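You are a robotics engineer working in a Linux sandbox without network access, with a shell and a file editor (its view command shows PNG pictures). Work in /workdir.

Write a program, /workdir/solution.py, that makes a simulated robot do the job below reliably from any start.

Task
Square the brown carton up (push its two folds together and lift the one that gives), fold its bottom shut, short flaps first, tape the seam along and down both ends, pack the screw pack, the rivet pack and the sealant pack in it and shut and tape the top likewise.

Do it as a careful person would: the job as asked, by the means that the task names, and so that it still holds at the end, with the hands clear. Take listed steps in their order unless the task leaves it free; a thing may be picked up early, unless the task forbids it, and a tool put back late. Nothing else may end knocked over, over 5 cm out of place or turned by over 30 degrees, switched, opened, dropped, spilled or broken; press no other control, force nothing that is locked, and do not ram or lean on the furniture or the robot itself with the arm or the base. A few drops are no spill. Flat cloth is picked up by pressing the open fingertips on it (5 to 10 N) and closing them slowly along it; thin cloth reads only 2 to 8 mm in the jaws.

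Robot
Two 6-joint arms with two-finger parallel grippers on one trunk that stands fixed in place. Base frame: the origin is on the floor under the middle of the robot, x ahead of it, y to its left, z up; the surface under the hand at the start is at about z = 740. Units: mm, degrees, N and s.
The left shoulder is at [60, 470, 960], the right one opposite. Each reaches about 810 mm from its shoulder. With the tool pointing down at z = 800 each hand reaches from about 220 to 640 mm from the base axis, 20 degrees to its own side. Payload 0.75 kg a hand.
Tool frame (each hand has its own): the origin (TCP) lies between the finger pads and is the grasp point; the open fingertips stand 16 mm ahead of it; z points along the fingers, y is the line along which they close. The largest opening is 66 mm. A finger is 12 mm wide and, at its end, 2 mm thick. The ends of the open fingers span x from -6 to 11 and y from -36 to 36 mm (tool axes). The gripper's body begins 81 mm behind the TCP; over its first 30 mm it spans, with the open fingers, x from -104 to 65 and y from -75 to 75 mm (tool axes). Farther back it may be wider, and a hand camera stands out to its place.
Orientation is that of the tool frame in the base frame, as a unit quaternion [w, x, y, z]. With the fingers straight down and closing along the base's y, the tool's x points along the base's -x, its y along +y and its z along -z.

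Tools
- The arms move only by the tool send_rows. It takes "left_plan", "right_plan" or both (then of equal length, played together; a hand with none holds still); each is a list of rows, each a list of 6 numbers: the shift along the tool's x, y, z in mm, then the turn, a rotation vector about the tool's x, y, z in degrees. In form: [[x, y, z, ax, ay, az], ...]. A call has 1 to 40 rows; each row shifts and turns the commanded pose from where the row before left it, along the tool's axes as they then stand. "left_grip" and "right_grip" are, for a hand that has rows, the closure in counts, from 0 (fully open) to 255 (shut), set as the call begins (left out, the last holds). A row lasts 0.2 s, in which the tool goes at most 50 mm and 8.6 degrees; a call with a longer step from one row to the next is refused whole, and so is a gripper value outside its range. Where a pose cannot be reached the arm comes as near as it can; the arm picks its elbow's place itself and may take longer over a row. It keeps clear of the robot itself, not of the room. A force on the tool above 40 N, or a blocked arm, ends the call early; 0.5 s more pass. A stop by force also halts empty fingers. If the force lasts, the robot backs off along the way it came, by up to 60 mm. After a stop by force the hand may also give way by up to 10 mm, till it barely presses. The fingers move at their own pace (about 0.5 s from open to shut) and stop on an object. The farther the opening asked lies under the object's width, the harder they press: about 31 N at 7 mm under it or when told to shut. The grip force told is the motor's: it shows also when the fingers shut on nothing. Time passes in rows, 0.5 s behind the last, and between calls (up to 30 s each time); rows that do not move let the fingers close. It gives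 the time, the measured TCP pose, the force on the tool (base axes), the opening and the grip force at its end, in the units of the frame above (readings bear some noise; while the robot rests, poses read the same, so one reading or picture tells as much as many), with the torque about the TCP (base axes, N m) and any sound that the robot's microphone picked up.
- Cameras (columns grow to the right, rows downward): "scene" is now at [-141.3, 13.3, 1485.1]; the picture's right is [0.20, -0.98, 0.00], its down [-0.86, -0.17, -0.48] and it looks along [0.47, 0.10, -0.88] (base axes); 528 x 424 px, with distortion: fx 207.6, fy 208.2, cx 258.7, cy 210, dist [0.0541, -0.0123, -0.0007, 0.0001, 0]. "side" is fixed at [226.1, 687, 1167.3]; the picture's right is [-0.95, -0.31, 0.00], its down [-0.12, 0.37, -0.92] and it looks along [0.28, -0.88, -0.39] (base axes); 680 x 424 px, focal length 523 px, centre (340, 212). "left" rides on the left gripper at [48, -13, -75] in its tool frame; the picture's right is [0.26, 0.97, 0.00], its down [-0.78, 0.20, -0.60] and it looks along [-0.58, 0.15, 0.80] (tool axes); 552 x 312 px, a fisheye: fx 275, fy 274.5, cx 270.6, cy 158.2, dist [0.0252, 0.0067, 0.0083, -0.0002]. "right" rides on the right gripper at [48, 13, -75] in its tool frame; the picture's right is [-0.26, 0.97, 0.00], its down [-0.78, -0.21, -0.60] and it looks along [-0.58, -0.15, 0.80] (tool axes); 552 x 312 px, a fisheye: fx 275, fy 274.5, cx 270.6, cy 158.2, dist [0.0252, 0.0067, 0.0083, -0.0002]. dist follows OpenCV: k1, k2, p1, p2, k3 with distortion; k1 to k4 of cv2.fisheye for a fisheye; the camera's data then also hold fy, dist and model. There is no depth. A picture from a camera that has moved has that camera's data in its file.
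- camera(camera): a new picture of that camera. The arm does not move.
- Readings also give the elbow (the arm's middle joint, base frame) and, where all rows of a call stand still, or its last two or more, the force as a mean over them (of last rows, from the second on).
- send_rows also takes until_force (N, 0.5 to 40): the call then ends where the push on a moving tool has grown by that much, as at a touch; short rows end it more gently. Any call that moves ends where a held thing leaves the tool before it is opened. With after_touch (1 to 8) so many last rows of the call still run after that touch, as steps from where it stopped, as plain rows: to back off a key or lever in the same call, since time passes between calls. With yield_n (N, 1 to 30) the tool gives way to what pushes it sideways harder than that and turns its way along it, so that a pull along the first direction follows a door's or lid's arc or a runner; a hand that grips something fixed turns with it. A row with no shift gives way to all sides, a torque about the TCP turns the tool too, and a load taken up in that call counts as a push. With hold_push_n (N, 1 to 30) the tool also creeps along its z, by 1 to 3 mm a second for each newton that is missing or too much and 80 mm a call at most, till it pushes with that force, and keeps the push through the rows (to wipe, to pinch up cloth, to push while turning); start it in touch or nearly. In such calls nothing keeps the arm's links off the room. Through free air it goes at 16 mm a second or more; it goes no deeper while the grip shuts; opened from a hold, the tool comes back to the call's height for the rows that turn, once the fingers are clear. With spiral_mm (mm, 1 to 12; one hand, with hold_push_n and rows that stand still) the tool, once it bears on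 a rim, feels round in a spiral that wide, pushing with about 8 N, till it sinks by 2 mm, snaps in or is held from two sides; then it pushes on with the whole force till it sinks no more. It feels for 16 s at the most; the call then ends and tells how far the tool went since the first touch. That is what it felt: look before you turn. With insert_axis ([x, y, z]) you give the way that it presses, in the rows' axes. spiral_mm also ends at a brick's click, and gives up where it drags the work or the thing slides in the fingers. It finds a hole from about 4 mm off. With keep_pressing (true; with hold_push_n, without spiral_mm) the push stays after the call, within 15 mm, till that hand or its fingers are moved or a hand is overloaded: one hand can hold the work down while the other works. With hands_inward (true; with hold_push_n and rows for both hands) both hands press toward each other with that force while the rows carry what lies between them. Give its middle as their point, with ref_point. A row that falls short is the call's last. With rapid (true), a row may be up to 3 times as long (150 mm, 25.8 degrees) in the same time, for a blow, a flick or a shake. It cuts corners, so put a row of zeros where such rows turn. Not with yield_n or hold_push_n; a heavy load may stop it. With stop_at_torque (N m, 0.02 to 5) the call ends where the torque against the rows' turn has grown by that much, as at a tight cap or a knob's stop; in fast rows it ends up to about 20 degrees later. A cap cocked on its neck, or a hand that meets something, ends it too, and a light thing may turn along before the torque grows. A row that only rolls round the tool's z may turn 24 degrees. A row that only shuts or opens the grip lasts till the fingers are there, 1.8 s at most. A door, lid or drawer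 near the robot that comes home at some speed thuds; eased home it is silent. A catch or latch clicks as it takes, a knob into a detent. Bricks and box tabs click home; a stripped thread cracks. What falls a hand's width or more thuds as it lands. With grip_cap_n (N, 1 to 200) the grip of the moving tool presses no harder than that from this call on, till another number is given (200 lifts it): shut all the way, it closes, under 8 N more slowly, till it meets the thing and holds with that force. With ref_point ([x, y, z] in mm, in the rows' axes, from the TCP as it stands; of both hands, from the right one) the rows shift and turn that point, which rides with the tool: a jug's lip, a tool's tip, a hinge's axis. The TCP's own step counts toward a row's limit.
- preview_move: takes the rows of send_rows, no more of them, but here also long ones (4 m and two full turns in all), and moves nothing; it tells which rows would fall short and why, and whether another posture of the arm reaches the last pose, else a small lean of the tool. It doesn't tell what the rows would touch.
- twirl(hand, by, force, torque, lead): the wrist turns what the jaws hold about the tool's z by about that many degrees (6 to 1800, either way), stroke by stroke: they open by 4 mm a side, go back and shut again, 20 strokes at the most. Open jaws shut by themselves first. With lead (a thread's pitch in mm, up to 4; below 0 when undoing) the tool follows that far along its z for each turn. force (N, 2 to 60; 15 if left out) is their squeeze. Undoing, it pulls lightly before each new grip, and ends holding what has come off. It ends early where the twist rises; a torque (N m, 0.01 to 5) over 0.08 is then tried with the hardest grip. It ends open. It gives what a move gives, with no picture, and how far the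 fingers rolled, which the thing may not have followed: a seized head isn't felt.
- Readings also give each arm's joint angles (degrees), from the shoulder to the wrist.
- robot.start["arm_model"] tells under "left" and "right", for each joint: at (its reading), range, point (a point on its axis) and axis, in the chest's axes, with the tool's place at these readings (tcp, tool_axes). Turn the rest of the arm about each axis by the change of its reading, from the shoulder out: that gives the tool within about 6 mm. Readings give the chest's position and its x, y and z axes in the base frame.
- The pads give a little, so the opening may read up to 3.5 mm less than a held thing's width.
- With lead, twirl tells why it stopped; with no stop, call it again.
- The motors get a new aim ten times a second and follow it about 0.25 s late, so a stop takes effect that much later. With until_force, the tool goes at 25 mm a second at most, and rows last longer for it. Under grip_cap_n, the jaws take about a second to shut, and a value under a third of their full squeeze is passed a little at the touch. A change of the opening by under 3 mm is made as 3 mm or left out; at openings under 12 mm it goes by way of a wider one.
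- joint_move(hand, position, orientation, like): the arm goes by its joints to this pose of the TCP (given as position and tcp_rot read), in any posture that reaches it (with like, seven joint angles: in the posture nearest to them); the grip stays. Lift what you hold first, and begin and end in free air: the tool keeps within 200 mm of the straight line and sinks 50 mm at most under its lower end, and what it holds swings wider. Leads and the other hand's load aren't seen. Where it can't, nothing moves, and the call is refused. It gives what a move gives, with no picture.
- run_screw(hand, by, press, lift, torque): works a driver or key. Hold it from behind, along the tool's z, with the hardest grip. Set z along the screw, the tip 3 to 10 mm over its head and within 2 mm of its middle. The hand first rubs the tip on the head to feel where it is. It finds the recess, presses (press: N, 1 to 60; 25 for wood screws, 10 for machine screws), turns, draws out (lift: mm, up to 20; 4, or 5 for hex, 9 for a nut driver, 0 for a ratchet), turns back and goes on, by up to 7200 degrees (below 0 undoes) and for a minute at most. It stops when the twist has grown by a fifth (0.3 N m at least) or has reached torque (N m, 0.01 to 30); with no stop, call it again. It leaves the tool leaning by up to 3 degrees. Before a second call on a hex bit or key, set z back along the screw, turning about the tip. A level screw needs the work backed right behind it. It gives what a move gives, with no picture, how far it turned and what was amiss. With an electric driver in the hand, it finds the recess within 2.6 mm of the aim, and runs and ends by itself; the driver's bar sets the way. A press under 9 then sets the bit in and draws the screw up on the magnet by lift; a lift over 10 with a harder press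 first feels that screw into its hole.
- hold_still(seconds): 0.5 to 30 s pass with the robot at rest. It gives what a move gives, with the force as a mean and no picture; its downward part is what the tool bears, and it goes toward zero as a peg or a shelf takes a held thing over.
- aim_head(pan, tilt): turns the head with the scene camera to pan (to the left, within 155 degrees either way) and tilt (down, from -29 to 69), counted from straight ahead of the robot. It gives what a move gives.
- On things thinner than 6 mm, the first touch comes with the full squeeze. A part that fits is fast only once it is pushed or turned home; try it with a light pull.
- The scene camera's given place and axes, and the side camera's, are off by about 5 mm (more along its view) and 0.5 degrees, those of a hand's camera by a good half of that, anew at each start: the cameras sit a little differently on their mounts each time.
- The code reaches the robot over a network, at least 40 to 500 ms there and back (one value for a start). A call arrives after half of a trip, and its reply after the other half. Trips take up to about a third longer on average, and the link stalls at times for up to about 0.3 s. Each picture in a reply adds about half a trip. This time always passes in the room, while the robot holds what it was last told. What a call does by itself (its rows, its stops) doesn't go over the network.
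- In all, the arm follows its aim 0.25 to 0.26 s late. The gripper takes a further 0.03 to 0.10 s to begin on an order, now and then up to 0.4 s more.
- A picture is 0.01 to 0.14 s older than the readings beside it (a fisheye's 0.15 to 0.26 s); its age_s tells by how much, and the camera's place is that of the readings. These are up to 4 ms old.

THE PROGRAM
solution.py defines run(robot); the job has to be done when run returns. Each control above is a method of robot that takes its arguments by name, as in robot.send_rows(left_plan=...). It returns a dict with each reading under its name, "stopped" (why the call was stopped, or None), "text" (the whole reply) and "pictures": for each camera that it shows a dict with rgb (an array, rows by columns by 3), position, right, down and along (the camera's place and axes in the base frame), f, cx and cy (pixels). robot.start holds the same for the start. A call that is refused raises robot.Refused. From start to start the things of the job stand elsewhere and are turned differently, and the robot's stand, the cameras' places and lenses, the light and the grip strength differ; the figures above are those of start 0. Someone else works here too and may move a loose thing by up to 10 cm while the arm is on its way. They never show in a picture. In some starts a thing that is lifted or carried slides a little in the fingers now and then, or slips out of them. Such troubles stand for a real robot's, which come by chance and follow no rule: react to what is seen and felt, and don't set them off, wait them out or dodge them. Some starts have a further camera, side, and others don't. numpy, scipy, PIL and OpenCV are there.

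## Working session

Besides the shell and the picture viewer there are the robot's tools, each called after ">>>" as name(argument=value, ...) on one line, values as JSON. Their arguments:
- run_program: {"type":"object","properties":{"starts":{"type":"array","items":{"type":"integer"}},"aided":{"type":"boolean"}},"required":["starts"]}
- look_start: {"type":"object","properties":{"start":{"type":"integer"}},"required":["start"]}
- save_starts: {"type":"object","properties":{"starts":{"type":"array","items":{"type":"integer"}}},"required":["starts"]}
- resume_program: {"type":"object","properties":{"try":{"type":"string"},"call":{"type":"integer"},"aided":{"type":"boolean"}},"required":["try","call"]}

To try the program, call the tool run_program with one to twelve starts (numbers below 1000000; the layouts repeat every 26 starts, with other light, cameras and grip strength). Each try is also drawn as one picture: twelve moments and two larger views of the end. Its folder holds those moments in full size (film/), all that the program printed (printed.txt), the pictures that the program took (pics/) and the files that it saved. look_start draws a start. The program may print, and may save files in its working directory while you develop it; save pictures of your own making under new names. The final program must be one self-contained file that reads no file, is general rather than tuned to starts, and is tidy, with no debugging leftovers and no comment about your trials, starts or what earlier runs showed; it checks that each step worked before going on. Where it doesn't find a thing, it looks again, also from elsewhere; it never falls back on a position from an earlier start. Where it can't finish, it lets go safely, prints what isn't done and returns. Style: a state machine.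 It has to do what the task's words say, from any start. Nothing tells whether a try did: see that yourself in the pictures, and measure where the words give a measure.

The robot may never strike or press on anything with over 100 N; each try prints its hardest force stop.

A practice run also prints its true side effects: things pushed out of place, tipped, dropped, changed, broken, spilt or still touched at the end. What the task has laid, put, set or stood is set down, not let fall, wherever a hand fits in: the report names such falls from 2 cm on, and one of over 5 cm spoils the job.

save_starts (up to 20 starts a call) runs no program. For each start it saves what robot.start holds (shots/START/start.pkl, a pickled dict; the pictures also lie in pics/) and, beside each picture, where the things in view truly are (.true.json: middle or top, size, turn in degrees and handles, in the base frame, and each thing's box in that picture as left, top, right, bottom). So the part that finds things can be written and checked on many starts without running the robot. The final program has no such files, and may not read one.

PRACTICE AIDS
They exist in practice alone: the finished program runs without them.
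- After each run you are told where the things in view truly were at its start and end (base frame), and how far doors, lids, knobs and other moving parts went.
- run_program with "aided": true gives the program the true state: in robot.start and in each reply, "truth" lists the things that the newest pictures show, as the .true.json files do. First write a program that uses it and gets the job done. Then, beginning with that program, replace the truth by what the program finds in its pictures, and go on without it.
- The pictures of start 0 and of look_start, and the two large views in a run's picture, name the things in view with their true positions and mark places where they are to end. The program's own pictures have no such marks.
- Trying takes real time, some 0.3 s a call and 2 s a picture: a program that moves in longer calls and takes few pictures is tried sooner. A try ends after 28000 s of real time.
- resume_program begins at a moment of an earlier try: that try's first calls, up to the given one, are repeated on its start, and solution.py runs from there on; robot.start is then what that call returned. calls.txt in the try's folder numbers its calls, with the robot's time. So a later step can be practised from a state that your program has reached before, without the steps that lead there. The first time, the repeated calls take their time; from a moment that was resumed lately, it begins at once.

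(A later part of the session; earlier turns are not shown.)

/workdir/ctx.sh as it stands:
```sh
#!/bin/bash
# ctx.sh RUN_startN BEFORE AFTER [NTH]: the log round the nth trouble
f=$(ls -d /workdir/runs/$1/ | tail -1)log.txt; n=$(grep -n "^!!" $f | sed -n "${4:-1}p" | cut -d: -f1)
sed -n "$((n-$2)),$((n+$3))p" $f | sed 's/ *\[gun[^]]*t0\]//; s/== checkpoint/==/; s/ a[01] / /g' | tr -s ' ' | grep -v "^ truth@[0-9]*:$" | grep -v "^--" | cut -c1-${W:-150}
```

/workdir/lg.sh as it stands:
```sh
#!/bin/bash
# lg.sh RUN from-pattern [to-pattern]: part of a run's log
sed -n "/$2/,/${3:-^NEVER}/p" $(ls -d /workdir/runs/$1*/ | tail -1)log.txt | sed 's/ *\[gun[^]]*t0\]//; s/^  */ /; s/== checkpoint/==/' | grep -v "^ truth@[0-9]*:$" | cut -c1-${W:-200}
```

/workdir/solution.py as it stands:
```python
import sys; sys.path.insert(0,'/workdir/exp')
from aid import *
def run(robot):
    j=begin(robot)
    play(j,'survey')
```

```bash
cd /workdir && sed -n 420,500p src/job.py && cat src/arms.py
```

```text
        self.held = None
        arms.go(right=[pose + 120 * Z, PARK])
        return self.check_seam

    def check_seam(self):
        """The tape has to hold the flaps down, and to reach down both ends."""
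        held_down = self.recognise([(dict(upper=DOWN), True), (dict(upper=SPRUNG), False)], 60, (-6, 0, 6))
        self.tapings += 1
        if not all(map(self.see_tape, HANDS)):
            if self.tapings < 3 or not held_down:
                return self.shut_again
            print(f"Not done: tape is not seen down both ends of the {'top' if self.seams else 'bottom'} seam")
        self.see_carton(upper=DOWN, corner=90)
        self.seams, self.tapings = self.seams + 1, 0
        return self.tip_over if self.unpacked else None

    def roll_over(self, y, z, roll, then):
        """Takes the carton by its end walls at y, z and gives it a quarter turn toward the robot, after which it is as `then`."""
        arms, carton = self.arms, self.carton
        corners = carton.place.inv() @ np.concatenate([panel.corners() for panel in carton.panels()]) - (0, y, z)
        height = lambda angle: -(corners @ turn(X, angle)[2]).min()
        begin, end = carton.place @ Pose((0, y, 0)), WORK_PLACE @ Pose((0, -40, 0))

        def hold(step, *stages):
            arms.go(step, 4, **{h: [on_end_wall(begin.toward(end, angle / 90), h, 0, height(angle) + up, roll + angle, gap, force)
                                    for angle, up, gap, force in stages] for h in HANDS})

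        arms.go(grip={h: OPEN for h in HANDS}, **{h: arms.posture(h, on_end_wall(begin, h, 0, z + 40, roll, 70), WRIST_UP) for h in HANDS})
        arms.settle(*HANDS)
        hold(20, (0, 0, 40, 0), (0, 0, 10, 0))
        hold(3, (0, 0, 0, 0), (0, 0, 0, 14))
        hold(10, *[(angle, 14, 0, 14) for angle in range(0, 91, 15)], (90, 0, 0, 14))
        hold(12, (90, 0, 0, 0), (90, 5, 35, 0), (90, 40, 70, 0))
        self.carton = then
        self.see_carton(place=end @ Pose((0, z + BENCH - carton.pose().p[2], 0)))

    def tip_over(self):
        self.roll_over(45, 146, -45, self.carton.but(lying=1))
        return self.set_upright

    def set_upright(self):
        self.roll_over(22, 129, -90, self.carton.but(lying=0, upper=UP, lower=90))
        self.park(*HANDS)
        return self.pack

    def pack(self):
        """Puts the next pack in. The hand nearly fills the carton, so it leans, and sets the pack down on one edge."""
        name = self.unpacked[0]
        self.see(*self.unpacked)
        pack, place = self.things[name], self.centred().place
        body, slot = hand_points(2 * PACKS[name][1] + 12), Pose((*SLOTS[name], 2 * BOARD))

        def inside(pitch, lean, roll):
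            return on_pack(slot, pitch, 0, roll).about(slot @ (0, -np.sign(lean) * PACKS[name][1], 0), X, lean)

        def room(way):
            points = inside(*way) @ body
            gaps = (END - 12, SIDE) - np.abs(points[points[:, 2] < 2 * RIM + FLAP + 25, :2]).max(0)
            return gaps.min() + gaps.sum() / 10

        ways = [way for way in itertools.product(range(-36, 37, 4), range(-20, 21, 4), (0, 180))
                if all(self.arms.solve("right", place @ inside(*way) + up * Z, PARK, margin=12) is not None for up in (0, 215))]
        pitch, lean, roll = way = max(ways, key=room)
        log(name, way, room(way))
        _, pose = self.easiest([(abs(lean) + (pose := on_pack(pack @ Pose(R=turn(Z, end)), pitch, lean, roll)).R[1, 0], "right", pose)
                                for lean in LEANS for end in (0, 180)], self.others(name), 70)
        self.take(name, "right", pack.inv() @ pose, 70)
        self.arms.go(30, right=Pose((150, -200, TABLE + 200), pose.R))
        self.put("right", self.see_carton().place @ inside(*way), 215)
        return self.check_contents

    def check_contents(self):
        inside = self.see_contents()
        self.unpacked = [name for name in PACKS if name not in inside]
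        return self.pack if self.unpacked else self.fold_top
# ---------------------------------------------------------------- moving the arms

OPEN, SHUT = 66.0, 0.0
GENTLY, HARDEST = 18, 200                           # caps on the grip's force
PARK = vec(0, -15, 85, 0, 95, 0)
FINGERTIP = vec(3, 0, 16)
STIFFNESS = vec(1.4, 4.2, 3.5, 1.15, 2.6, 0.5)      # N m for each degree that a joint gives way
FRICTION = vec(0.25, 0.7, 0.55, 0.25, 0.3, 0.4)     # degrees by which a joint trails its command
MOST_TRIM = vec(4, 2, 2, 3, 2, 3)


class Trouble(Exception):
    """A step cannot be done as planned."""


def check(condition, otherwise):
    if not condition:
        raise Trouble(otherwise)


def tip_at(point, R):
    """Tool pose that puts the middle between the fingertips at a point."""
    return Pose(np.asarray(point, float) - R @ FINGERTIP, R)


def sag(hand, q):
    """Degrees by which the joints give way under the part of the arm's weight that the motors do not make up for."""
    elbow, wrist, tool = arm_points(hand, q)
    return (joint_torques(hand, q, tool.pushing(3 * Z).pushing(4 * Z, wrist).wrench)
            + joint_torques(hand, q, tool.pushing(5 * Z, elbow).wrench) * (0, 1, 0, 0, 0, 0)) / STIFFNESS


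def in_rows(aims, longest):
    """The aims, each a pose for every hand, with more put between those that are too far apart for one row."""
    rows = aims[:1]
    for a, b in zip(aims, aims[1:]):
        steps = [a[h].inv() @ b[h] for h in a]
        count = 1 + int(max(max(np.linalg.norm(s.p) / longest, np.linalg.norm(rotvec(s.R)) / 8.5) for s in steps))
        rows += [{h: a[h].toward(b[h], k / count) for h in a} for k in range(1, count)] + [b]
    return rows


class Arms:
    """Moves the tools to true poses: the joints' zero errors, friction and give are made up for in the commands."""

    def __init__(self, robot):
        self.robot = robot
        self.zero, self.give, self.drift = ({h: np.zeros(6) for h in HANDS} for _ in range(3))
        self.friction, self.opening, self.trim = {h: FRICTION for h in HANDS}, {h: OPEN for h in HANDS}, {}
        self.read(robot.start)
        self.command, self.goal, self.unsettled = {}, {}, set()
        self.resume(*HANDS)

    def read(self, reply):
        self.angles = {h: np.delete(np.array(reply[h + "_joint angles"], float), 2) for h in HANDS}
        self.force = {h: np.array(reply[h + "_contact_force"], float) for h in HANDS}
        self.width = {h: reply[h + "_gripper_width"] for h in HANDS}
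        self.stopped = reply.get("stopped")
        self.heard = " ".join(line for line in reply.get("text", "").splitlines() if "heard" in line)

    def joints(self, hand):
        """The true joint angles."""
        return self.angles[hand] + self.zero[hand]

    def at(self, hand):
        return arm_points(hand, self.joints(hand))[2]

    def aim(self, hand):
        return arm_points(hand, self.goal[hand])[2]

    def miss(self, hand):
        return np.linalg.norm(self.at(hand).p - self.aim(hand).p)

    def parked(self, hand):
        return np.abs(self.goal[hand] - PARK).max() < 5

    def solve(self, hand, pose, near, margin=2.0):
        """The joint angles within their ranges that reach a pose and are nearest to `near`; None if there are none."""
        options = [wrap(q - self.zero[hand]) for q in postures(hand, pose)]
        for q in options:
            roll = near[5] + wrap(q[5] - near[5])
            q[5] = np.clip(roll, -172.5, 172.5) if abs(roll) < 190 else q[5]    # the last joint may stop a little short
        options = [q + self.zero[hand] for q in options if (q > JOINT_LOW + margin).all() and (q < JOINT_HIGH - margin).all()]
        return min(options, key=lambda q: np.abs(q - near).sum(), default=None)

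    def posture(self, hand, pose, near=PARK):
        q = self.solve(hand, pose, near)
        if q is None:
            raise Trouble(f"the {hand} hand cannot get to {pose.p.round()}")
        return q

    def leg(self, now, goals, step, swing):
        """Joint angles, row by row, that take the hands to their next waypoints together.

        A pose is approached along a straight line, a set of joint angles by turning the joints evenly."""
        count = 1
        while True:
            rows, worst = {}, 0.0
            for h, goal in goals.items():
                rows[h], q = [], now[h]
                begin = before = arm_points(h, q)[2]
                for share in np.arange(1, count + 1) / count:
                    if isinstance(goal, Pose):
                        pose = begin.toward(goal, share)
                        after = self.solve(h, pose, q)
                        if after is None or count > 60 and np.abs(after - q).max() > 60:
                            raise Trouble(f"the {h} hand cannot get to {goal.p.round()}")
                    else:
                        after = now[h] + share * (goal - now[h])
                        pose = arm_points(h, after)[2]
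                    worst = max(worst, np.linalg.norm(pose.p - before.p) / step, np.abs(after - q).max() / 15,
                                np.linalg.norm(rotvec(before.R.T @ pose.R)) / swing)
                    rows[h].append(after)
                    q, before = after, pose
            if worst <= 1.02:
                return rows
            count = int(np.ceil(count * worst))

    def plan(self, paths, step, swing):
        """The poses to command, row by row, for the hands' waypoints; and the goal, give and drift at their end."""
        now, give, drift = ({h: state[h] for h in paths} for state in (self.goal, self.give, self.drift))
        lines = {h: [] for h in paths}
        for k in range(max(map(len, paths.values()), default=0)):
            goals = {h: path[min(k, len(path) - 1)] for h, path in paths.items()}
            for h, rows in self.leg(now, goals, step, swing).items():
                wanted = joint_torques(h, rows[-1], getattr(goals[h], "wrench", Pose.wrench)) / STIFFNESS + self.trim.get(h, 0)
                for share, q in zip(np.arange(1, len(rows) + 1) / len(rows), rows):
                    now[h], drift[h] = q, np.clip(drift[h] + (q - now[h]), -1, 1)
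                    q = q + give[h] + share * (wanted - give[h]) + drift[h] * self.friction[h] + sag(h, q) - self.zero[h]
                    q[2] = max(q[2], UPPER_BEND + 6)
                    lines[h].append(arm_points(h, np.clip(q, JOINT_LOW + 0.5, JOINT_HIGH - 0.5))[2])
                give[h] = wanted
        return lines, (now, give, drift)

    def move(self, step=35.0, swing=7.0, grip=None, squeeze=HARDEST, wait=0, trim=None, **paths):
        """Sends the hands along their waypoints; `grip` gives openings in mm. False if the move was cut short."""
        self.trim = trim or {}
        lines, ends = self.plan({h: p if isinstance(p, list) else [p] for h, p in paths.items()}, step, swing)
        grips = {h + "_grip": int(round(255 * (1 - opening / OPEN))) for h, opening in (grip or {}).items()}
        grips.update(dict(grip_cap_n=squeeze) if grip else {})
        self.opening.update(grip or {})
        still = {h: self.command[h] for h in grip or {}}
        queue = [{**still, **dict(zip(lines, poses))} for poses in zip(*lines.values())]
        queue += (queue[-1:] or [still]) * max(wait, not queue)
        heard = ""
        for _ in range(20):
            queue = in_rows([{h: self.command[h] for h in queue[0]}, *queue], min(2 * step + 5, 49))
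            steps = {h: [a[h].inv() @ b[h] for a, b in zip(queue, queue[1:41])] for h in queue[0]}
            reply = self.robot.send_rows(**grips, **{h + "_plan": [[*s.p.tolist(), *rotvec(s.R).tolist()] for s in steps[h]] for h in steps})
            self.read(reply)
            self.heard = heard = heard + self.heard
            if self.stopped or "out of reach" in reply["text"]:
                self.resume(*[h for h in HANDS if h in steps or h in str(self.stopped)])
                brushed = re.search(r"row (\d+) \((left|right) hand\): the held thing left", reply["text"])
                if not brushed or self.opening[brushed[2]] == SHUT:
                    return False
                queue = queue[min(int(brushed[1]), len(queue) - 1):]
                continue
            self.command.update(queue[:41][-1])
            queue = queue[41:]
            if not queue:
                for state, end in zip((self.goal, self.give, self.drift), ends):
                    state.update(end)
                return True
        return False

    def go(self, *limits, **more):
        """A move that has to get to its end. A wrist that has caught at its straight pose is sent on from there."""
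        done = self.move(*limits, **more)
        ends = {h: more[h][-1] if isinstance(more[h], list) else more[h] for h in HANDS if h in more}
        free = {h: q for h, q in ends.items() if not isinstance(q, Pose)}
        for again in range(5):
            if done and all(np.abs(self.joints(h) - q).max() < 25 for h, q in free.items()):
                return self.settle(*free) if again else None
            check(not self.stopped and len(free) == len(ends), "an arm was stopped on its way")
            self.resume(*free)
            done = self.move(*limits, **free)
        raise Trouble("a wrist does not come round")

    def resume(self, *hands):
        """Takes up from where the hands have been left, which is somewhat below their commands."""
        for hand in hands:
            q = self.goal[hand] = self.joints(hand)
            self.command[hand], self.give[hand] = arm_points(hand, q + 0.6 * sag(hand, q) - self.zero[hand])[2], np.zeros(6)
            self.unsettled.add(hand)

    def withdraw(self, hand, back, height):
        """Eases a hand off what it touches, back along its fingers and then up to a height, as far as it can get."""
        pose, way = self.aim(hand), [self.goal[hand]]
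        for goal in (pose.back(back / 2), *[pose.back(back) + up * Z for up in np.arange(0, max(height - pose.back(back).p[2], 1), 30)]):
            q = self.solve(hand, goal, way[-1])
            if q is not None and np.abs(q - way[-1]).max() < 70:
                way.append(q)
        self.move(20, **{hand: way})

    def steer(self, hand, pose, times=1):
        """Takes a hand to a pose close by; by what it has fallen short so far is added to the command."""
        for _ in range(times):
            trim = np.clip(self.trim.get(hand, 0) + self.goal[hand] - self.joints(hand), -MOST_TRIM, MOST_TRIM)
            self.go(12, 5, trim={hand: trim}, **{hand: pose})
            if self.miss(hand) < 3:
                break

    def settle(self, *hands):
        """In free air: comes up to the present aim from both sides, to learn the friction and what a stop has left in the command."""
        aims, errors = {h: self.goal[h] for h in hands if h in self.unsettled}, []
        for side in (1, -1) if aims else ():
            self.move(step=20, swing=4, **{h: [q + side * vec(2, -3, 3, 3, 3, 3), q] for h, q in aims.items()})
            errors.append({h: self.joints(h) - q for h, q in aims.items()})
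        for h, q in aims.items():
            commanded = q + self.drift[h] * self.friction[h] + sag(h, q) - self.zero[h]
            self.command[h] = arm_points(h, commanded + (errors[0][h] + errors[1][h]) / 2)[2]
            self.friction[h] = np.clip(self.friction[h] + 0.35 * self.drift[h] * (errors[0][h] - errors[1][h]), 0, 2 * FRICTION)
            self.unsettled.discard(h)
```

```bash
cd /workdir && cat src/flaps.py && cat src/senses.py
```

```text
# ---------------------------------------------------------------- tool poses
# Frames of the carton have x along the seam to the right, y away from the robot and z up; `top` lies amid its upper opening.
# The left hand works the left short flap and the near long one, the right hand the other two.

OWN_SIDE = {"left": -1, "right": 1}
ROLLER, ROLLER_RADIUS = vec(141.5, -51, 0), 12.5      # these points are in the tape gun's frame
AT_WALL = END + BOARD / 2 + ROLLER_RADIUS
GUN_HANDLE, GUN_BALANCE, GUN_WEIGHT = vec(-43, -17.9, -2), vec(20, 0, 0), 4.5
PAD_TWIST = 3.5                                       # degrees of the gun's twist that prise the fingers apart by 1 mm


def slanted(hand, tilt, camera_side=-X):
    """A tool that points down and leans out over its own end of the carton."""
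    return axes((-OWN_SIDE[hand] * sind(tilt), 0, -cosd(tilt)), x=camera_side)


def touching(frame, point, R, force=(0, 0, 0)):
    """Tool pose with the fingertips exerting a force at a point, all given in a frame."""
    return (frame @ tip_at(point, R)).pushing(frame.R @ force, frame @ point)


def on_pack(pack, pitch=0, lean=0, roll=0):
    """The jaws close across a pack; the tool is pitched along it, and leans across it where that is the only way to reach."""
    R = turn(X, lean) @ turn(Y, pitch) @ turn(Z, roll) @ axes(-Z, x=X)
    return pack @ Pose(max(22, 17 + abs(lean) / 3) * Z - R @ (3, 0, 9), R)


def before_taking(pose):
    """From here the hand's camera sees what the tool is to take."""
    return pose + 70 * Z + 35 * unit(pose.R[:, 0] * (1, 1, 0))


def on_flat(point, yaw, force=(0, 0, 0)):
    """The right hand's fingertips on a point of the flat carton, the tool leaning toward its shoulder."""
    out = (point - SHOULDER["right"]) * (1, 1, 0)
    tilt = np.interp(np.linalg.norm(out), (480, 720), (5, 45))
    return touching(Pose(), point, turn(np.cross(out, Z), tilt) @ turn(Z, yaw) @ axes(-Z, x=-X), force)


def on_left_fold(flat, gap=0.0, height=0.0, tilt=36, force=(0, 0, 0)):
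    """One of the left hand's fingertips rests on the bench; the other, a board's thickness above, meets the fold at its crease."""
    return touching(flat, vec(-END - 2 - gap, 0, 2.7 + height), slanted("left", tilt, -Y), force)


def on_right_fold(flat, corner, tilt, force=0.0, gap=0.0):
    """The sides of the right hand's fingers bear on the fold that rises, pushing along the carton's diagonal."""
    fold, R = vec(END, 0, 4) + (np.interp(corner, (20, 80), (168, 175)) + gap) * vec(cosd(corner), 0, sind(corner)), slanted("right", tilt, X)
    contact = vec(np.interp(corner, (20, 60), (-5, -7)), 0, np.interp(corner, (20, 60), (9, 0)))
    return (flat @ Pose(fold - R @ contact, R)).pushing(-force * flat.R @ vec(cosd(corner / 2), 0, sind(corner / 2)))


def pinching(carton, x=25, tilt=20):
    """The right hand holds the far flap from above."""
    return carton.pose() @ Pose(85 * carton.across() + (x, BOARD / 2, RIM + 36), slanted("right", tilt, X))


def on_left_wall(carton, gap=0.0):
    wall = carton.top() @ Pose(-120 * X, turn(Z, carton.corner - 90))
    return touching(wall, vec(-BOARD - 2 - gap, -40, -20), turn(Z, 45 - carton.corner / 2) @ slanted("left", 80))


def on_short_flap(top, hand, angle, y=0.0, tilt=None, gap=4.0, force=0.0):
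    s = OWN_SIDE[hand]
    along, inward = vec(-s * sind(angle), 0, cosd(angle)), vec(-s * cosd(angle), 0, -sind(angle))
    point = vec(s * END, y, 0) + np.interp(angle, (45, 90), (73, 56)) * along - gap * inward
    return touching(top, point, slanted(hand, tilt or 48 - angle / 6), force * inward)


def on_long_flap(top, hand, angle, spread=0.0, force=0.0, out=80.0):
    """With the fingers spread, only the outer one bears on the flap."""
    s = OWN_SIDE[hand]
    along, inward = vec(0, -s * sind(angle), cosd(angle)), vec(0, -s * cosd(angle), -sind(angle))
    point = vec(s * out, s * (SIDE - spread / 2), BOARD) + np.interp(angle, (20, 80), (66, 54)) * along - 6 * inward
    return touching(top, point, slanted(hand, 35), force * inward)


def forking(top, hand, angle, force=0.0):
    """The jaws lie on both faces of the long flap, and the inner finger bears on the short flap."""
    s = OWN_SIDE[hand]
    point = vec(s * (END - 45 * sind(angle)), s * SIDE, 7 + 45 * cosd(angle) - 10 * (angle < 0))
    return touching(top, point, slanted(hand, 50), -force * Z)


def bending(top, hand, angle, loose=0.0, force=0.0):
    """The fork turned in about the long flap's crease; a loose one reaches deeper and keeps its inner finger at the wall."""
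    s = OWN_SIDE[hand]
    fork = forking(top, hand, 90 + 8 * loose * ramp(angle, 45, 25)) + s * 4 * loose * top.R[:, 1]
    return fork.about(top @ (0, s * SIDE, BOARD), top.R[:, 0], s * angle).pushing(-force * Z)


def on_near_flap(top):
    return touching(top, vec(-93, -SIDE, 42), slanted("left", 50))


def on_far_corner(top, height=0.0, force=0.0):
    """The left hand lies low behind the seam and holds the shut carton down."""
    return touching(top, vec(-95, 58, 12.4 + height), turn(Z, -34) @ slanted("left", 70), -force * Z)


def on_end_wall(place, hand, y, z, roll, gap=0.0, force=0.0):
    s = OWN_SIDE[hand]
    R = turn(Z, -max(s, 0) * (2 + gap / 4)) @ turn(Y, -5 * s) @ turn(X, roll) @ axes(-s * X, x=-Z)
    return touching(place, vec(s * (END + 3 + gap), y, z), R, -s * force * X)


def by_end_wall(top, hand, gap, height, force=0.0):
    s = OWN_SIDE[hand]
    return touching(top, vec(s * (END + 5 + gap), 0, height - 35), slanted(hand, 55), -s * force * X)


def holding_gun(gun, droop=0.0, along=0.0, across=0.0):
    return gun @ Pose(GUN_HANDLE - (along, 0, across), axes((sind(droop), 0, -cosd(droop)), x=X)).back(9)


def propping_gun(angle, droop=0.0, height=0.0):
    """The gun points down toward the right shoulder at an angle, with its nose at a height over the bench."""
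    handle = SHOULDER["right"] * (1, 1, 0) + turn(Z, -5) @ (500, 0, BENCH + 197 * sind(angle) + 25 * cosd(angle) + height)
    gun = Pose(handle, turn(Z, 175) @ turn(Y, angle)) @ Pose(-GUN_HANDLE)
    return holding_gun(gun, droop)


def rolling(top, seat, twist, x, z, lean, push=(0, 0)):
    """The gun's roller lies across the seam at x, z over the shut flaps and pushes along x and z; its handle leans to the left."""
    R, roller = top.R @ axes(-Y, x=(sind(lean), 0, -cosd(lean))), top @ (x, 0, z + 1.5 * BOARD)
    gun = Pose(roller - R @ ROLLER, R)
    tool = holding_gun(gun, *seat).about(gun @ GUN_HANDLE, R[:, 2], twist)
    return tool.pushing(GUN_WEIGHT * Z, gun @ GUN_BALANCE).pushing(top.R @ (push[0], 0, push[1]), roller)


def roller_height(top, tool, seat, twist):
    gun = tool @ holding_gun(Pose(), *seat).inv()
    return (gun.about(gun @ GUN_HANDLE, gun.R[:, 2], -twist) @ ROLLER - top.p)[2] - 1.5 * BOARD
# ---------------------------------------------------------------- knowing where things are

GAZE = dict(pan=-20, tilt=50)
BENCH_MIDDLE, GUN_AREA = on_bench(450, -200, 0), on_bench(440, -580, 0) + 29 * Z
PACK_AREAS = [*[(on_bench(x, y, 0), 110) for y in (60, 250, -130, -320) for x in (380, 550)], (Pose((60, 0, TABLE)), 130)]


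def in_clear_view(pixels):
    """Which pixels of a hand camera's picture lie beside the fingers."""
    u, v = pixels[..., 0], pixels[..., 1]
    return (np.abs(u - 275) < 265) & (v > 8) & (v < 304) & ((v < 80) | (np.abs(u - 272) < 60 + 0.2 * v))


def facing(hand, eye, target, roll, nod):
    """Tool pose from which the hand's camera, at `eye`, sees a target some degrees above the middle of its picture."""
    tool = Pose(eye, axes(target - eye, x=turn(Z, roll) @ X)) @ MOUNT[hand].inv()
    return tool.about(eye, tool.R[:, 1], -nod)


class Senses:
    def __init__(self, robot):
        self.robot = robot
        self.arms = Arms(robot)
        self.mount, self.scene_error, self.calibrated = dict(MOUNT), np.zeros(6), False
        self.flat, self.carton, self.seat, self.things = None, None, None, {}

    def look(self, camera):
        if camera != "scene":
            self.arms.read(self.robot.hold_still(seconds=0.5))
        arms, view = self.arms, View(self.robot.camera(camera=camera)["pictures"][camera])
        if camera == "scene":
            view.pose = nudge(view.pose, self.scene_error)
            view.hide(ball for h in HANDS for ball in arm_balls(h, arms.joints(h), arms.width[h]))
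        else:
            view.pose = arms.at(camera) @ self.mount[camera]
            view.hidden[:] = ~in_clear_view(np.dstack(np.indices(view.hidden.shape)[::-1]))
        return view

    def park(self, *hands):
        self.arms.go(42, **{h: PARK for h in hands})
        self.arms.settle(*hands)

    def look_from(self, hand, eye, target):
        """A picture from a parked hand, which takes its camera as near to `eye` as it can and goes back."""
        for short, nod in itertools.product(range(0, 700, 30), (12, 0)):
            tools = [facing(hand, eye + short * unit((SHOULDER[hand] - eye) * (1, 1, 0)), target, roll, nod) for roll in range(0, 360, 10)]
            options = [q for tool in tools if (q := self.arms.solve(hand, tool, PARK, margin=8)) is not None and q[4] > 15]
            if options:
                self.arms.go(42, grip={hand: OPEN}, **{hand: min(options, key=lambda q: np.abs(q - PARK).sum())})
                view = self.look(hand)
                self.park(hand)
                return view
        return self.look(hand)

    def views(self, place):
        """Pictures of a place, for as long as more are asked for: from the head, with the head turned to it, and from the hands."""
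        yield self.look("scene")
        self.robot.aim_head(pan=heading(place.p + 140 * X), tilt=58)
        view = self.look("scene")
        self.robot.aim_head(**GAZE)
        yield view
        for hand in HANDS:
            if self.arms.parked(hand):
                yield self.look_from(hand, vec(*place.p[:2], 1090), place.p)

    def see_flat(self):
        for view in self.views(BENCH_MIDDLE):
            self.flat = search_flat(view)
            if self.flat:
                return self.flat
        raise Trouble("the flat carton is not to be seen")

    def see(self, *names):
        """Finds packs or the gun, wherever they lie."""
        areas, missing = ((GUN_AREA, 200),) if GUN in names else PACK_AREAS, list(names)
        for view in self.views(areas[0][0]):
            for name in list(missing):
                pose, share = max((find_thing(view, name, *area, range(-90, 90, 12)) for area in areas), key=lambda found: found[1])
                if share > 0.6:
                    self.things[name] = pose
                    missing.remove(name)
            if not missing:
                return
        raise Trouble(f"the {missing[0]} is not to be seen")

    def see_closely(self, name, hand):
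        """The pose of a thing that has to lie still under the hand that is about to take it."""
        view, last = self.look(hand), self.things[name]
        pose, share = max((find_thing(view, name, last, reach, range(-12, 13, 6)) for reach in (0, 40)), key=lambda found: found[1])
        check(share > 0.38 and np.linalg.norm(pose.p - last.p) < 25, f"the {name} is no longer where it was")
        return pose

    def see_seat(self):
        """How the gun sits in the right hand: its droop, and how far it has slid along and across its handle."""
        view, tool = self.look("right"), self.arms.at("right")
        red = ramp(view.red - view.yellow, 0.08, 0.25) * ramp(view.light, 0.15, 0.25)

        def covered(seat):
            gun = tool @ Pose(seat[3] * Y, turn(Z, seat[4])) @ holding_gun(Pose(), *seat[:3]).inv()
            return red[silhouette(view, coloured_parts(GUN, gun)) > 0]

        def misfit(seat):
            return (0.45 - covered(seat)).sum() + 60 * ((seat[1:] / (8, 5, 3, 3)) ** 2).sum()

        seat = min((vec(droop, along, 0, 0, 0) for droop in range(-40, 66, 4) for along in range(0, 41, 8)), key=misfit)
        seat = minimize(misfit, seat, method="Nelder-Mead", options=dict(initial_simplex=seat + 4 * np.eye(6, 5), xatol=0.1, fatol=3)).x
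        log("      seat", seat, covered(seat).mean())
        if covered(seat).mean() < 0.6:
            raise Trouble("the tape gun is not in the hand")
        self.seat = seat[:3]
        return self.seat

    def see_carton(self, corners=(0,), **expected):
        """Finds the carton, which has to have the shape that is expected of it."""
        guess = self.carton.but(**expected)
        for view in self.views(guess.place):
            for reach, yaws in ((40, (-4, 0, 4)), (130, range(-24, 25, 6))):
                carton, share = find_carton(view, guess, reach, yaws, corners)
                if share > 0.62 and abs(carton.corner - guess.corner) < max(corners) + 12:
                    self.carton = carton
                    return carton
        raise Trouble("the carton is not as it should be")

    def see_contents(self):
        """The packs that lie in the open carton."""
        place = self.see_carton().place
        view = self.look_from("right", place.p + 340 * Z, place.p)
        inside = lambda image: view.ground_map(image.astype(np.float32) * (1 - view.hidden), place + 38 * Z, (116, 80), 2)
        white = (np.abs(view.brown) < 0.25) & (view.light > 1.4 * np.median(inside(view.light)))
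        colours = {"screw pack": view.brown < -0.15, "rivet pack": view.yellow - 1.5 * view.red > 0.35, "sealant pack": white}
        log("      contents", *[int(4 * inside(c).sum()) for c in colours.values()])
        return [name for name, colour in colours.items() if inside(colour).sum() > 0.48 * PACKS[name][0] * PACKS[name][1]]

    def see_tape(self, hand):
        """Whether tape runs from the middle of the seam and down the end wall on a hand's side: it is browner than card, or it glares."""
        top, s = self.carton.top(), OWN_SIDE[hand]
        view = self.look_from(hand, top @ (s * 240, 0, 100), top @ (s * 105, 0, -15))

        def gain(image, places):
            pixels = view.project(top @ [[(s * x, y, z) for y in range(-75, 76, 5)] for x, z in places])
            values, card = sample(image, pixels), (sample(view.brown, pixels) > 0.11) & (np.abs(np.arange(-75, 76, 5)) > 40)
            return np.median(values[:, 11:20], axis=1) / np.median(np.r_[1, values[card]])

        seam, wall = [(x, 2 * BOARD) for x in (5, 35, 70, 100)], [(END + 2, z) for z in (-10, -20, -30)]
        log("      tape", ints(100 * gain(view.brown, seam)), ints(100 * gain(view.light, seam)), ints(100 * gain(view.brown, wall)))
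        return np.maximum(gain(view.brown, seam), gain(view.light, seam)).min() > 1.08 and gain(view.brown, wall).min() > 1.25

    def recognise(self, shapes, reach, yaws):
        """Of (changes, meaning) finds the changes to the carton that explain its picture best, and tells their meaning."""
        for view in self.views(self.carton.place):
            found = [(*find_carton(view, self.carton.but(**changes), reach, yaws, (-6, 6)), meaning) for changes, meaning in shapes]
            carton, share, meaning = max(found, key=lambda entry: support(view, entry[0]) * (1 + entry[1]))
            log("      recognise", *[f"{str(getattr(m, '__name__', m))[:8]}:{support(view, c):.0f}/{s:.2f}" for c, s, m in found])
            if share > 0.62:
                self.carton = carton
                return meaning
        raise Trouble("the carton cannot be made out")

    def viewpoints(self, hand):
        """Joint angles from which a hand's camera sees the flat carton, each as unlike the ones before as can be."""
        view, middle = View(self.robot.start["pictures"][hand]), self.flat @ FLAT_MIDDLE
        found, random = [], np.random.default_rng(0)
        for *eye, roll, nod in random.uniform((220, -560, 1020, 0, 4), (520, 160, 1180, 360, 18), (1500, 5)):
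            tool = facing(hand, vec(*eye), middle, roll, nod)
            q = self.arms.solve(hand, tool, PARK, margin=12)
            if q is None or q[4] < 25 or abs(q[3]) > 70 or abs(q[5]) > 120 or tool.p[0] > 520:
                continue
            view.pose = tool @ MOUNT[hand]
            seen = in_clear_view(view.project(self.flat @ FLAT_TOP.points)).mean()
            found.append((np.linalg.norm(middle - eye) / 600 - seen, q))
        found, chosen = [q for _, q in sorted(found, key=lambda f: f[0])[:60]], []
        while found and len(chosen) < 9:
            chosen.append(max(found, key=lambda q: min((np.abs((q - c) * (2, 1, 1, 1, 1, 0.5)).sum() for c in chosen), default=0)))
        return sorted(chosen[:6], key=lambda q: q[5]) + chosen[6:]

    def calibrate(self):
        """Learns the arms' and cameras' errors from pictures of the flat carton, which has to lie still meanwhile."""
        flat = self.see_flat()
        fit = Calibration(self.look("scene"), flat)
        for hand in HANDS:
            for q in self.viewpoints(hand):
                self.arms.move(step=45, **{hand: q})
                fit.add(hand, self.arms.joints(hand), self.look(hand))
                if fit.count(hand) == 6:
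                    break
            self.park(hand)
        log(np.array(fit.solve()), fit.zero, fit.flat.p)
        if np.linalg.norm(self.see_flat().p - flat.p) > 8 or min(map(fit.count, HANDS)) < 3:
            raise Trouble("the pictures of the flat carton do not agree")
        self.arms.zero, self.mount, self.scene_error, self.calibrated = fit.zero, fit.mount, fit.scene_error, True
```

```bash
cd /workdir && cat build.py && cat exp/aid.py && cat res.sh
```

```text
#!/usr/bin/env python3
import re
HEAD='''"""Squares a flat carton up, tapes its bottom, packs three packs in it and tapes its top.

The class Job at the end is the state machine; what comes before it are its means of moving and seeing.
Lengths are in mm, angles in degrees and forces in N.
"""
'''
parts=[]
for n in open('src/ORDER').read().split():
    out=[]
    for l in open(f'src/{n}.py').read().rstrip().split('\n'):
        l=re.sub(r"; peek\(self, '\w+'\)","",l)
        if re.match(r"\s*(log\(|peek\(|if .*: peek\()",l): continue
        out.append(l)
    parts.append('\n'.join(out))
text=HEAD+'\n\n\n'.join(parts)+'\n\n\ndef run(robot):\n    Job(robot).run()\n'
assert not re.search(r'(?<![.\w])(log|peek|ints)\(',text)
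open('solution.py','w').write(text); open('final.py','w').write(text)
compile(text,'solution.py','exec'); print(len(text.split('\n')),'lines; longest',max(map(len,text.split('\n'))))
# truth-backed seeing and a runner with checkpoints
from geo import *
import dev, traceback
def fake(j): return j.robot.r.__class__.__name__=='Fake'
def truth_carton(S,old=None,off=-3*X):
    t=S['brown carton']; f=vec(*t['centre'])+off
    th=next((S[k]['now'] for k in('left wall','right wall') if k in S),180-S['back wall']['now'] if 'back wall' in S else 90)
    ang=lambda names:[S[n+' flap']['now'] if n+' flap' in S else (old.upper[k] if old else 0) for k,n in enumerate(names)]
    if t['tilt']<20: return Carton(on_bench(*f[:2],t['yaw'])@Pose((85*cosd(th),0,0)),1,th,old.upper if old else [0]*4)
    yaw=wrap(t['yaw']+80,180)-80; P=on_bench(*f[:2],yaw); half=vec(85*cosd(th),85*sind(th)+1.8,0)
    if abs(wrap(t['yaw']-yaw))<90 and f[2]>830: return Carton(P@Pose(half),0,th,ang(['left bottom','right bottom','front bottom','back bottom']),0)
    return Carton(P@Pose(half*(1,-1,1)),0,180-th,ang(['left top','right top','back top','front top']),90)
def offset(j): return getattr(j,'off',-3*X)
_fc=dev.find_carton; _ft=dev.find_thing; SHARES=[]
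def _w(f):
    def g(*a,**k): r=f(*a,**k); SHARES.append(round(r[1],2)); return r
    return g
dev.find_carton=_w(_fc); dev.find_thing=_w(_ft)
def shares(): o=' '.join(map(str,SHARES)); SHARES.clear(); return o
_see_carton=Job.see_carton
def see_carton(j,*a,**k):
    c=j.carton.but(**k)
    if fake(j): j.carton=c; return c
    try: n=_see_carton(j,*a,**k)
    finally: tell(j)
    d=c.place.inv()@n.place; o=f'      carton {ints(n.place.p[:2])} y{yaw_of(n.place):.0f} c{n.corner:.0f} moved {ints([*d.p[:2],yaw_of(d)])} fit {shares()}'
    if 'brown carton' in j.robot.seen:
        T=truth_carton(j.robot.seen,c,offset(j)); e=T.place.inv()@n.place; o+=f' err {ints([*e.p[:2],yaw_of(e),n.corner-T.corner])}'
    log(o); return n
Job.see_carton=see_carton
def report(j,n):
    t=j.robot.seen.get(n if n!=GUN else 'red tape gun'); P=j.things[n]
    return f' {n[:3]} {ints([*P.p,yaw_of(P)])}'+(f' err {ints([*(P.p-t["centre"]-offset(j))[:2],wrap(yaw_of(P)-t["yaw"]-90*(n!=GUN),180)])}' if t else '')
_see=Job.see
def see(j,*names):
    if fake(j):
        for n in names: j.things.setdefault(n,on_bench(443,-568,16)+29*Z if n==GUN else Pose(RESTS[list(PACKS).index(n)]))
        return
    try: _see(j,*names)
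    finally: log('     ',*[report(j,n) for n in names if n in j.things],'fit',shares())
Job.see=see
_closely=Job.see_closely
def see_closely(j,n,h):
    if fake(j): return j.things[n]
    P=j.things[n]
    try: r=j.things[n]=_closely(j,n,h)
    finally: log('      close',report(j,n),'moved',ints((j.things[n].p-P.p)[:2]),'fit',shares()); j.things[n]=P
    return r
Job.see_closely=see_closely
_see_flat=Job.see_flat
def see_flat(j):
    if fake(j): j.flat=FLAT_PLACE if hasattr(j,'_f') else j.flat; j._f=1; return j.flat
    r=_see_flat(j); tell(j); return r
Job.see_flat=see_flat
def resettle(j): j.arms.unsettled=set(HANDS); j.arms.friction={h:FRICTION for h in HANDS}; j.park(*HANDS)
def play(j,first,last=None,most=2):
    s=getattr(j,first); N=[]
    while s:
        n=s.__name__; N.append(n)
        if N.count(n)>(most if n in('recover','shut_again') else 9): log('!! gave up'); j.give_up(); break
        log('--',n)
        try: s=s()
        except Exception as e:
            log('  ',*[l.strip().split('line ')[-1] for l in traceback.format_exc().split('\n') if 'src/' in l][:4]); log('!!',traceback.format_exc().split('\n')[-2]); fake(j) and print('!! FAILED',traceback.format_exc()[-300:]); peek(j,'scene','side')
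            if fake(j) or not isinstance(e,(Trouble,j.robot.Refused)): break
            s=j.recover
        mark(j,'after '+n)
        if n==last: break
    if not s: log('!! DONE')
PANEL=[s+p for s in 'LRNF' for p in ('wall','up','low')]
def near(hand,T,w,carton,lim=8,skip=()):
    o=[]; B=carton.panels()
    for n,c in hand_parts(hand,w).items():
        p=T@cloud(c,9)
        o+=[f'{n}/{k}:{d:.0f}' for k,b in zip(PANEL,B) if (d:=b.distance(p))<lim and f'{n[:3]}/{k}' not in skip]
    return ' '.join(o)
_take=Job.take
def take(j,*a,**k):
    if fake(j): j.robot.r.least=20
    r=_take(j,*a,**k)
    if fake(j): j.robot.r.least=3
    return r
Job.take=take
def inspect(j):
    "close pictures of both end walls"
    T=j.carton.pose()
    for h in HANDS:
        s=OWN_SIDE[h]
        j.arms.go(42,grip={h:OPEN},**{h:aim_cam(j,h,T@(s*260,0,110),T@(s*110,0,20),nod=10)}); j.robot.camera(camera=h)
        j.arms.go(42,**{h:PARK})

_seat=Job.see_seat
def see_seat(j):
    if fake(j): j.seat=np.zeros(3); return j.seat
    r=_seat(j); t=j.robot.seen.get('red tape gun')
    if t: ax=j.arms.at('right').R.T@(vec(*t['centre'])-t['handles'][0]); log(f"      true droop {np.degrees(np.arctan2(ax[2],ax[0])):.0f}")
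    return r
Job.see_seat=see_seat

dev.inspect=inspect
_rec=Job.recognise
def recognise(j,shapes,*a):
    if fake(j): return shapes[0][1]
    try: return _rec(j,shapes,*a)
    finally: shares(); tell(j)
Job.recognise=recognise
def among(robot,*cases):
    "resumes the case (run, call, first[, last]) whose time fits"
    def clock(c): return next(float(l.split()[1]) for l in open(glob.glob(f'/workdir/runs/{c[0]}*/calls.txt')[0]) if l.split()[0]==str(c[1]))
    c=cases[0] if robot.__class__.__name__=='Fake' else min(cases,key=lambda c:abs(clock(c)-robot.start['clock']))
    log('case',c); j=begin(robot,c[:2]); play(j,*c[2:]); return j
_tape=Job.see_tape
Job.see_tape=lambda j,h: _tape(j,h) or fake(j)
_contents=Job.see_contents
def see_contents(j):
    r=_contents(j); return [n for n in PACKS if n not in j.unpacked[1:]] if fake(j) else r
Job.see_contents=see_contents
#!/bin/bash
# res.sh RUN:CALL:first[:last] ...
python3 - "$@" <<'X'
import sys
C=[tuple(int(x) if k==1 else x for k,x in enumerate(a.split(':'))) for a in sys.argv[1:]]
open('/workdir/solution.py','w').write(f"import sys; sys.path.insert(0,'/workdir/exp')\nfrom aid import *\ndef run(robot):\n    among(robot,*{C})\n")
X
```

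```bash
cd /workdir && ./ctx.sh 097_start40 4 2 1 | cut -c1-190; echo; ./ctx.sh 097_start40 4 2 2 | cut -c1-190; echo; ./ctx.sh 097_start43 4 2 1 | cut -c1-190
```

```text
#225 t499 R[387 -684 777] e[0 -1 0] F[1 0 2] w44
#226 t501 R[387 -685 777] e[0 -1 0] F[2 0 6] w22 g31
#227 t504 R[387 -685 900] e[0 0 0] F[-2 1 0] w0 stopped in row 7 (right hand): the held thing left the tool
 344, in fetch_gun 114, in take 175, in go 18, in check
!! dev.Trouble: an arm was stopped on its way
 truth@229: Kbf=87 [carton 317 -198 876 y-73 t90] fbf=88 lbf=90 lw=88 rbf=90 rw=88
== 230 after fetch_gun

#262 t577 R[365 -709 776] e[-3 0 -1] F[0 -1 3] w44
#263 t579 R[364 -710 776] e[-3 -1 -1] F[1 -2 5] w22 g31
#264 t582 R[363 -709 885] e[0 0 0] F[-2 0 0] w0 stopped in row 6 (right hand): the held thing left the tool
 344, in fetch_gun 114, in take 175, in go 18, in check
!! dev.Trouble: an arm was stopped on its way
 truth@266: Kbf=86 [carton 311 -186 876 y-73 t90] fbf=88 lbf=90 lw=88 rbf=90 rw=88
== 267 after fetch_gun

#100 t178 R[531 -30 770] e[-1 1 -3] F[-4 -4 2] w65
#101 t181 R[532 -29 771] e[0 1 -1] F[-2 -1 2] w39 g16
#102 t184 R[533 -31 874] e[0 0 0] F[-3 -3 0] w0 stopped in row 6 (right hand): the held thing left the tool
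 141, in clear_bench 114, in take 175, in go 18, in check
!! dev.Trouble: an arm was stopped on its way
 truth@104: [carton 495 -259 742 y-110 t0]
== 105 after clear_bench
```

```bash
cd /workdir && diff -rq src src_bak13 -x __pycache__; grep -n "\-\- square" runs/097_start48*/log.txt | head; W=170 ./lg.sh 097_start48 128 150 | head -50
```

```text
96:-- square
135:-- square
174:-- square
[-2.5 -8.1  0. ] 2.0422191018381284
== 179 after shift_flat
-- square
#180 t334 L[420 86 827] e[0 -1 2] a0 F[0 0 2] w4 R[482 -369 833] e[1 2 1] a0 F[0 -1 2] w45
#181 t336 L[421 85 764] e[0 1 0] a0 F[-4 3 4] w4 R[482 -365 770] e[1 1 0] a1 F[0 0 2] w45
#182 t337 L[420 85 758] e[-1 1 2] a1 F[-6 9 13] w4 R[478 -365 760] e[-2 2 -1] a1 F[-3 0 2] w45
#184 t347 L[398 44 762] e[-24 -29 6] a4 F[0 -1 2] w4 R[464 -305 790] e[-15 47 3] a5 F[0 1 2] w45
#186 t350 L[405 54 758] e[-17 -19 1] a2 F[-2 -2 3] w4 R[465 -304 843] e[-10 21 -3] a3 F[0 1 -3] w45
339.5741886841771 -17.799085561152197
#188 t354 L[406 53 758] e[-17 -18 1] a3 F[-2 -6 5] w3 R[477 -348 760] e[-2 6 0] a1 F[-2 -1 2] w45
 192, in square
!! dev.Trouble: the carton has not opened
== 192 after square
!! gave up
#193 t356 L[407 50 764] e[-16 -21 7] a2 F[-4 -4 6] w23 R[477 -350 760] e[-2 4 -1] a1 F[-2 0 2] w45
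#194 t361 L[414 117 1061] e[-3 0 -1] a0 F[0 -1 -3] w24
#195 t364 L[371 470 1175] e[-3 0 0] a1 F[4 0 3] w24
#196 t369 R[482 -370 1048] e[1 0 -1] a1 F[0 0 -2] w45
#197 t372 R[373 -469 1175] e[-1 1 0] a1 F[4 0 4] w45grep: warning: stray \ before -
```

```bash
cd /workdir && cat src/shapes.py | sed -n 1,110p
```

```text
# ---------------------------------------------------------------- shapes of things

BENCH, TABLE = 740.0, 833.0             # heights of the work bench and of the robot's own table
BOARD, FLAP = 3.6, 86.0
END, SIDE, RIM = 121.8, 86.8, 46.8      # from the carton's middle to its end walls, long walls and short flaps' creases
LEFT, RIGHT, NEAR, FAR = range(4)
PACKS = {"screw pack": vec(50, 26, 20), "rivet pack": vec(35, 24, 18), "sealant pack": vec(67.5, 20, 17)}
GUN = "tape gun"
CORNERS = np.array(list(itertools.product((-1, 1), repeat=3)), float)


def on_bench(x, y, yaw):
    return Pose((x, y, BENCH), turn(Z, yaw))


def yaw_of(pose):
    return heading(pose.R[:, 0])


class Block:
    """A box, given by the pose of its middle and its half sizes."""

    def __init__(self, pose, half):
        self.pose, self.half = pose, np.asarray(half, float)

    def corners(self):
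        return self.pose @ (CORNERS * self.half)

    def footprint(self):
        """Points all over its middle plane."""
        x, y = np.meshgrid(*(np.linspace(-h, h, 2 + int(h / 10)) for h in self.half[:2]))
        return self.pose @ np.stack([x.ravel(), y.ravel(), 0 * x.ravel()], 1)

    def distance(self, points):
        d = np.abs((points - self.pose.p) @ self.pose.R) - self.half
        return (np.linalg.norm(np.maximum(d, 0), axis=-1) + np.minimum(d.max(-1), 0)).min()


ROBOT_TABLE = Block(Pose((-300, 0, TABLE - 100)), (500, 900, 100))


def clearance(points, blocks):
    return min((block.distance(points) for block in blocks), default=np.inf)


def pack_block(name, pose):
    return Block(pose + PACKS[name][2] * Z, PACKS[name])


def flat_block(pose):
    return Block(pose @ Pose((86, 0, 10)), (208, 137, 10))


def gun_blocks(pose):
    return [Block(pose @ Pose(middle), half) for middle, half in
            (((37, 9, 0), (50, 52, 29)), ((-85, -18, 0), (70, 12, 29)), ((115, -35, 0), (40, 30, 29)))]


@functools.cache
def hand_points(opening):
    """Points on the surface of a gripper, in its tool frame."""
    g = opening / 2
    parts = [[(16, -2, 10, s * g, s * (g + 2)), (-21, -14, 17, s * (g + 4), s * (g + 16)), (-72, -24, 26, s * (g + 8), s * (g + 36))]
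             for s in (-1, 1)]
    parts += [[(-77, -30, 30, -62, 62), (-98, -32, 32, -62, 62)], [(-70, 36, 62, -24, 24), (-95, 36, 65, -24, 24)],
              [(-96, -104, -65, -21, 21), (-136, -110, -36, -21, 21)], [(-98, -36, 22, -25, 25), (-160, -28, 28, -28, 28), (-220, -28, 28, -28, 28)]]
    slices = [np.add(a, f * np.subtract(b, a)) for part in parts for a, b in zip(part, part[1:]) for f in np.linspace(0, 1, 4)]
    return np.array([(x, y, z) for z, x0, x1, y0, y1 in slices for x in np.linspace(x0, x1, 3) for y in np.linspace(y0, y1, 2 + int(abs(y1 - y0) / 40))])


def arm_balls(hand, q, opening):
    """Centres and radii of balls that cover an arm."""
    elbow, wrist, tool = arm_points(hand, q)
    links = [*np.linspace(SHOULDER[hand] - 110 * Z, SHOULDER[hand], 4), *np.linspace(SHOULDER[hand], elbow, 10), *np.linspace(elbow, wrist, 10), tool.back(150).p]
    return [(p, 50) for p in links] + [(p, 14) for p in tool @ hand_points(round(opening))]


class Carton:
    """The opened carton. Its frame lies amid the walls: x along the long ones, y across them, z toward the `upper` flaps.

    `corner` is the angle between the near and the left wall. Flaps are listed left, right, near, far; 90 is shut."""

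    def __init__(self, place, lying=0, corner=90.0, upper=(0, 0, 0, 0), lower=0.0):
        self.place, self.lying, self.corner, self.upper, self.lower = place, lying, corner, np.array(upper, float), lower

    def but(self, **changes):
        return Carton(**{**vars(self), **changes})

    def pose(self):
        if self.lying:
            return self.place @ Pose((0, 0, BOARD + (SIDE - BOARD / 2) * sind(self.corner)), turn(X, 90))
        return self.place + (RIM + BOARD + max(FLAP * cosd(self.lower), BOARD / 2)) * Z

    def top(self):
        return self.pose() + RIM * Z

    def across(self):
        return vec(cosd(self.corner), sind(self.corner), 0)

    def panels(self):
        """The four walls, each followed by its upper and its lower flap."""
        pose, across, panels = self.pose(), self.across(), []
        for k, (middle, along) in enumerate(((-120 * X, across), (120 * X, -across), (-85 * across, -X), (85 * across, X))):
            out, length, crease = np.cross(Z, along), (85, 120)[k // 2], RIM + BOARD * (k // 2)
            wall = pose @ Pose(middle + out * BOARD / 2, np.column_stack([along, out, Z]))
            panels.append(Block(wall, (length + BOARD / 2, BOARD / 2, crease)))
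            for s, angle in ((1, self.upper[k]), (-1, self.lower)):
                flap = wall @ Pose((0, 0, s * crease), turn(X, s * angle)) @ Pose((0, 0, s * FLAP / 2))
                panels.append(Block(flap, (length - 3, BOARD / 2, FLAP / 2)))
        return panels
```

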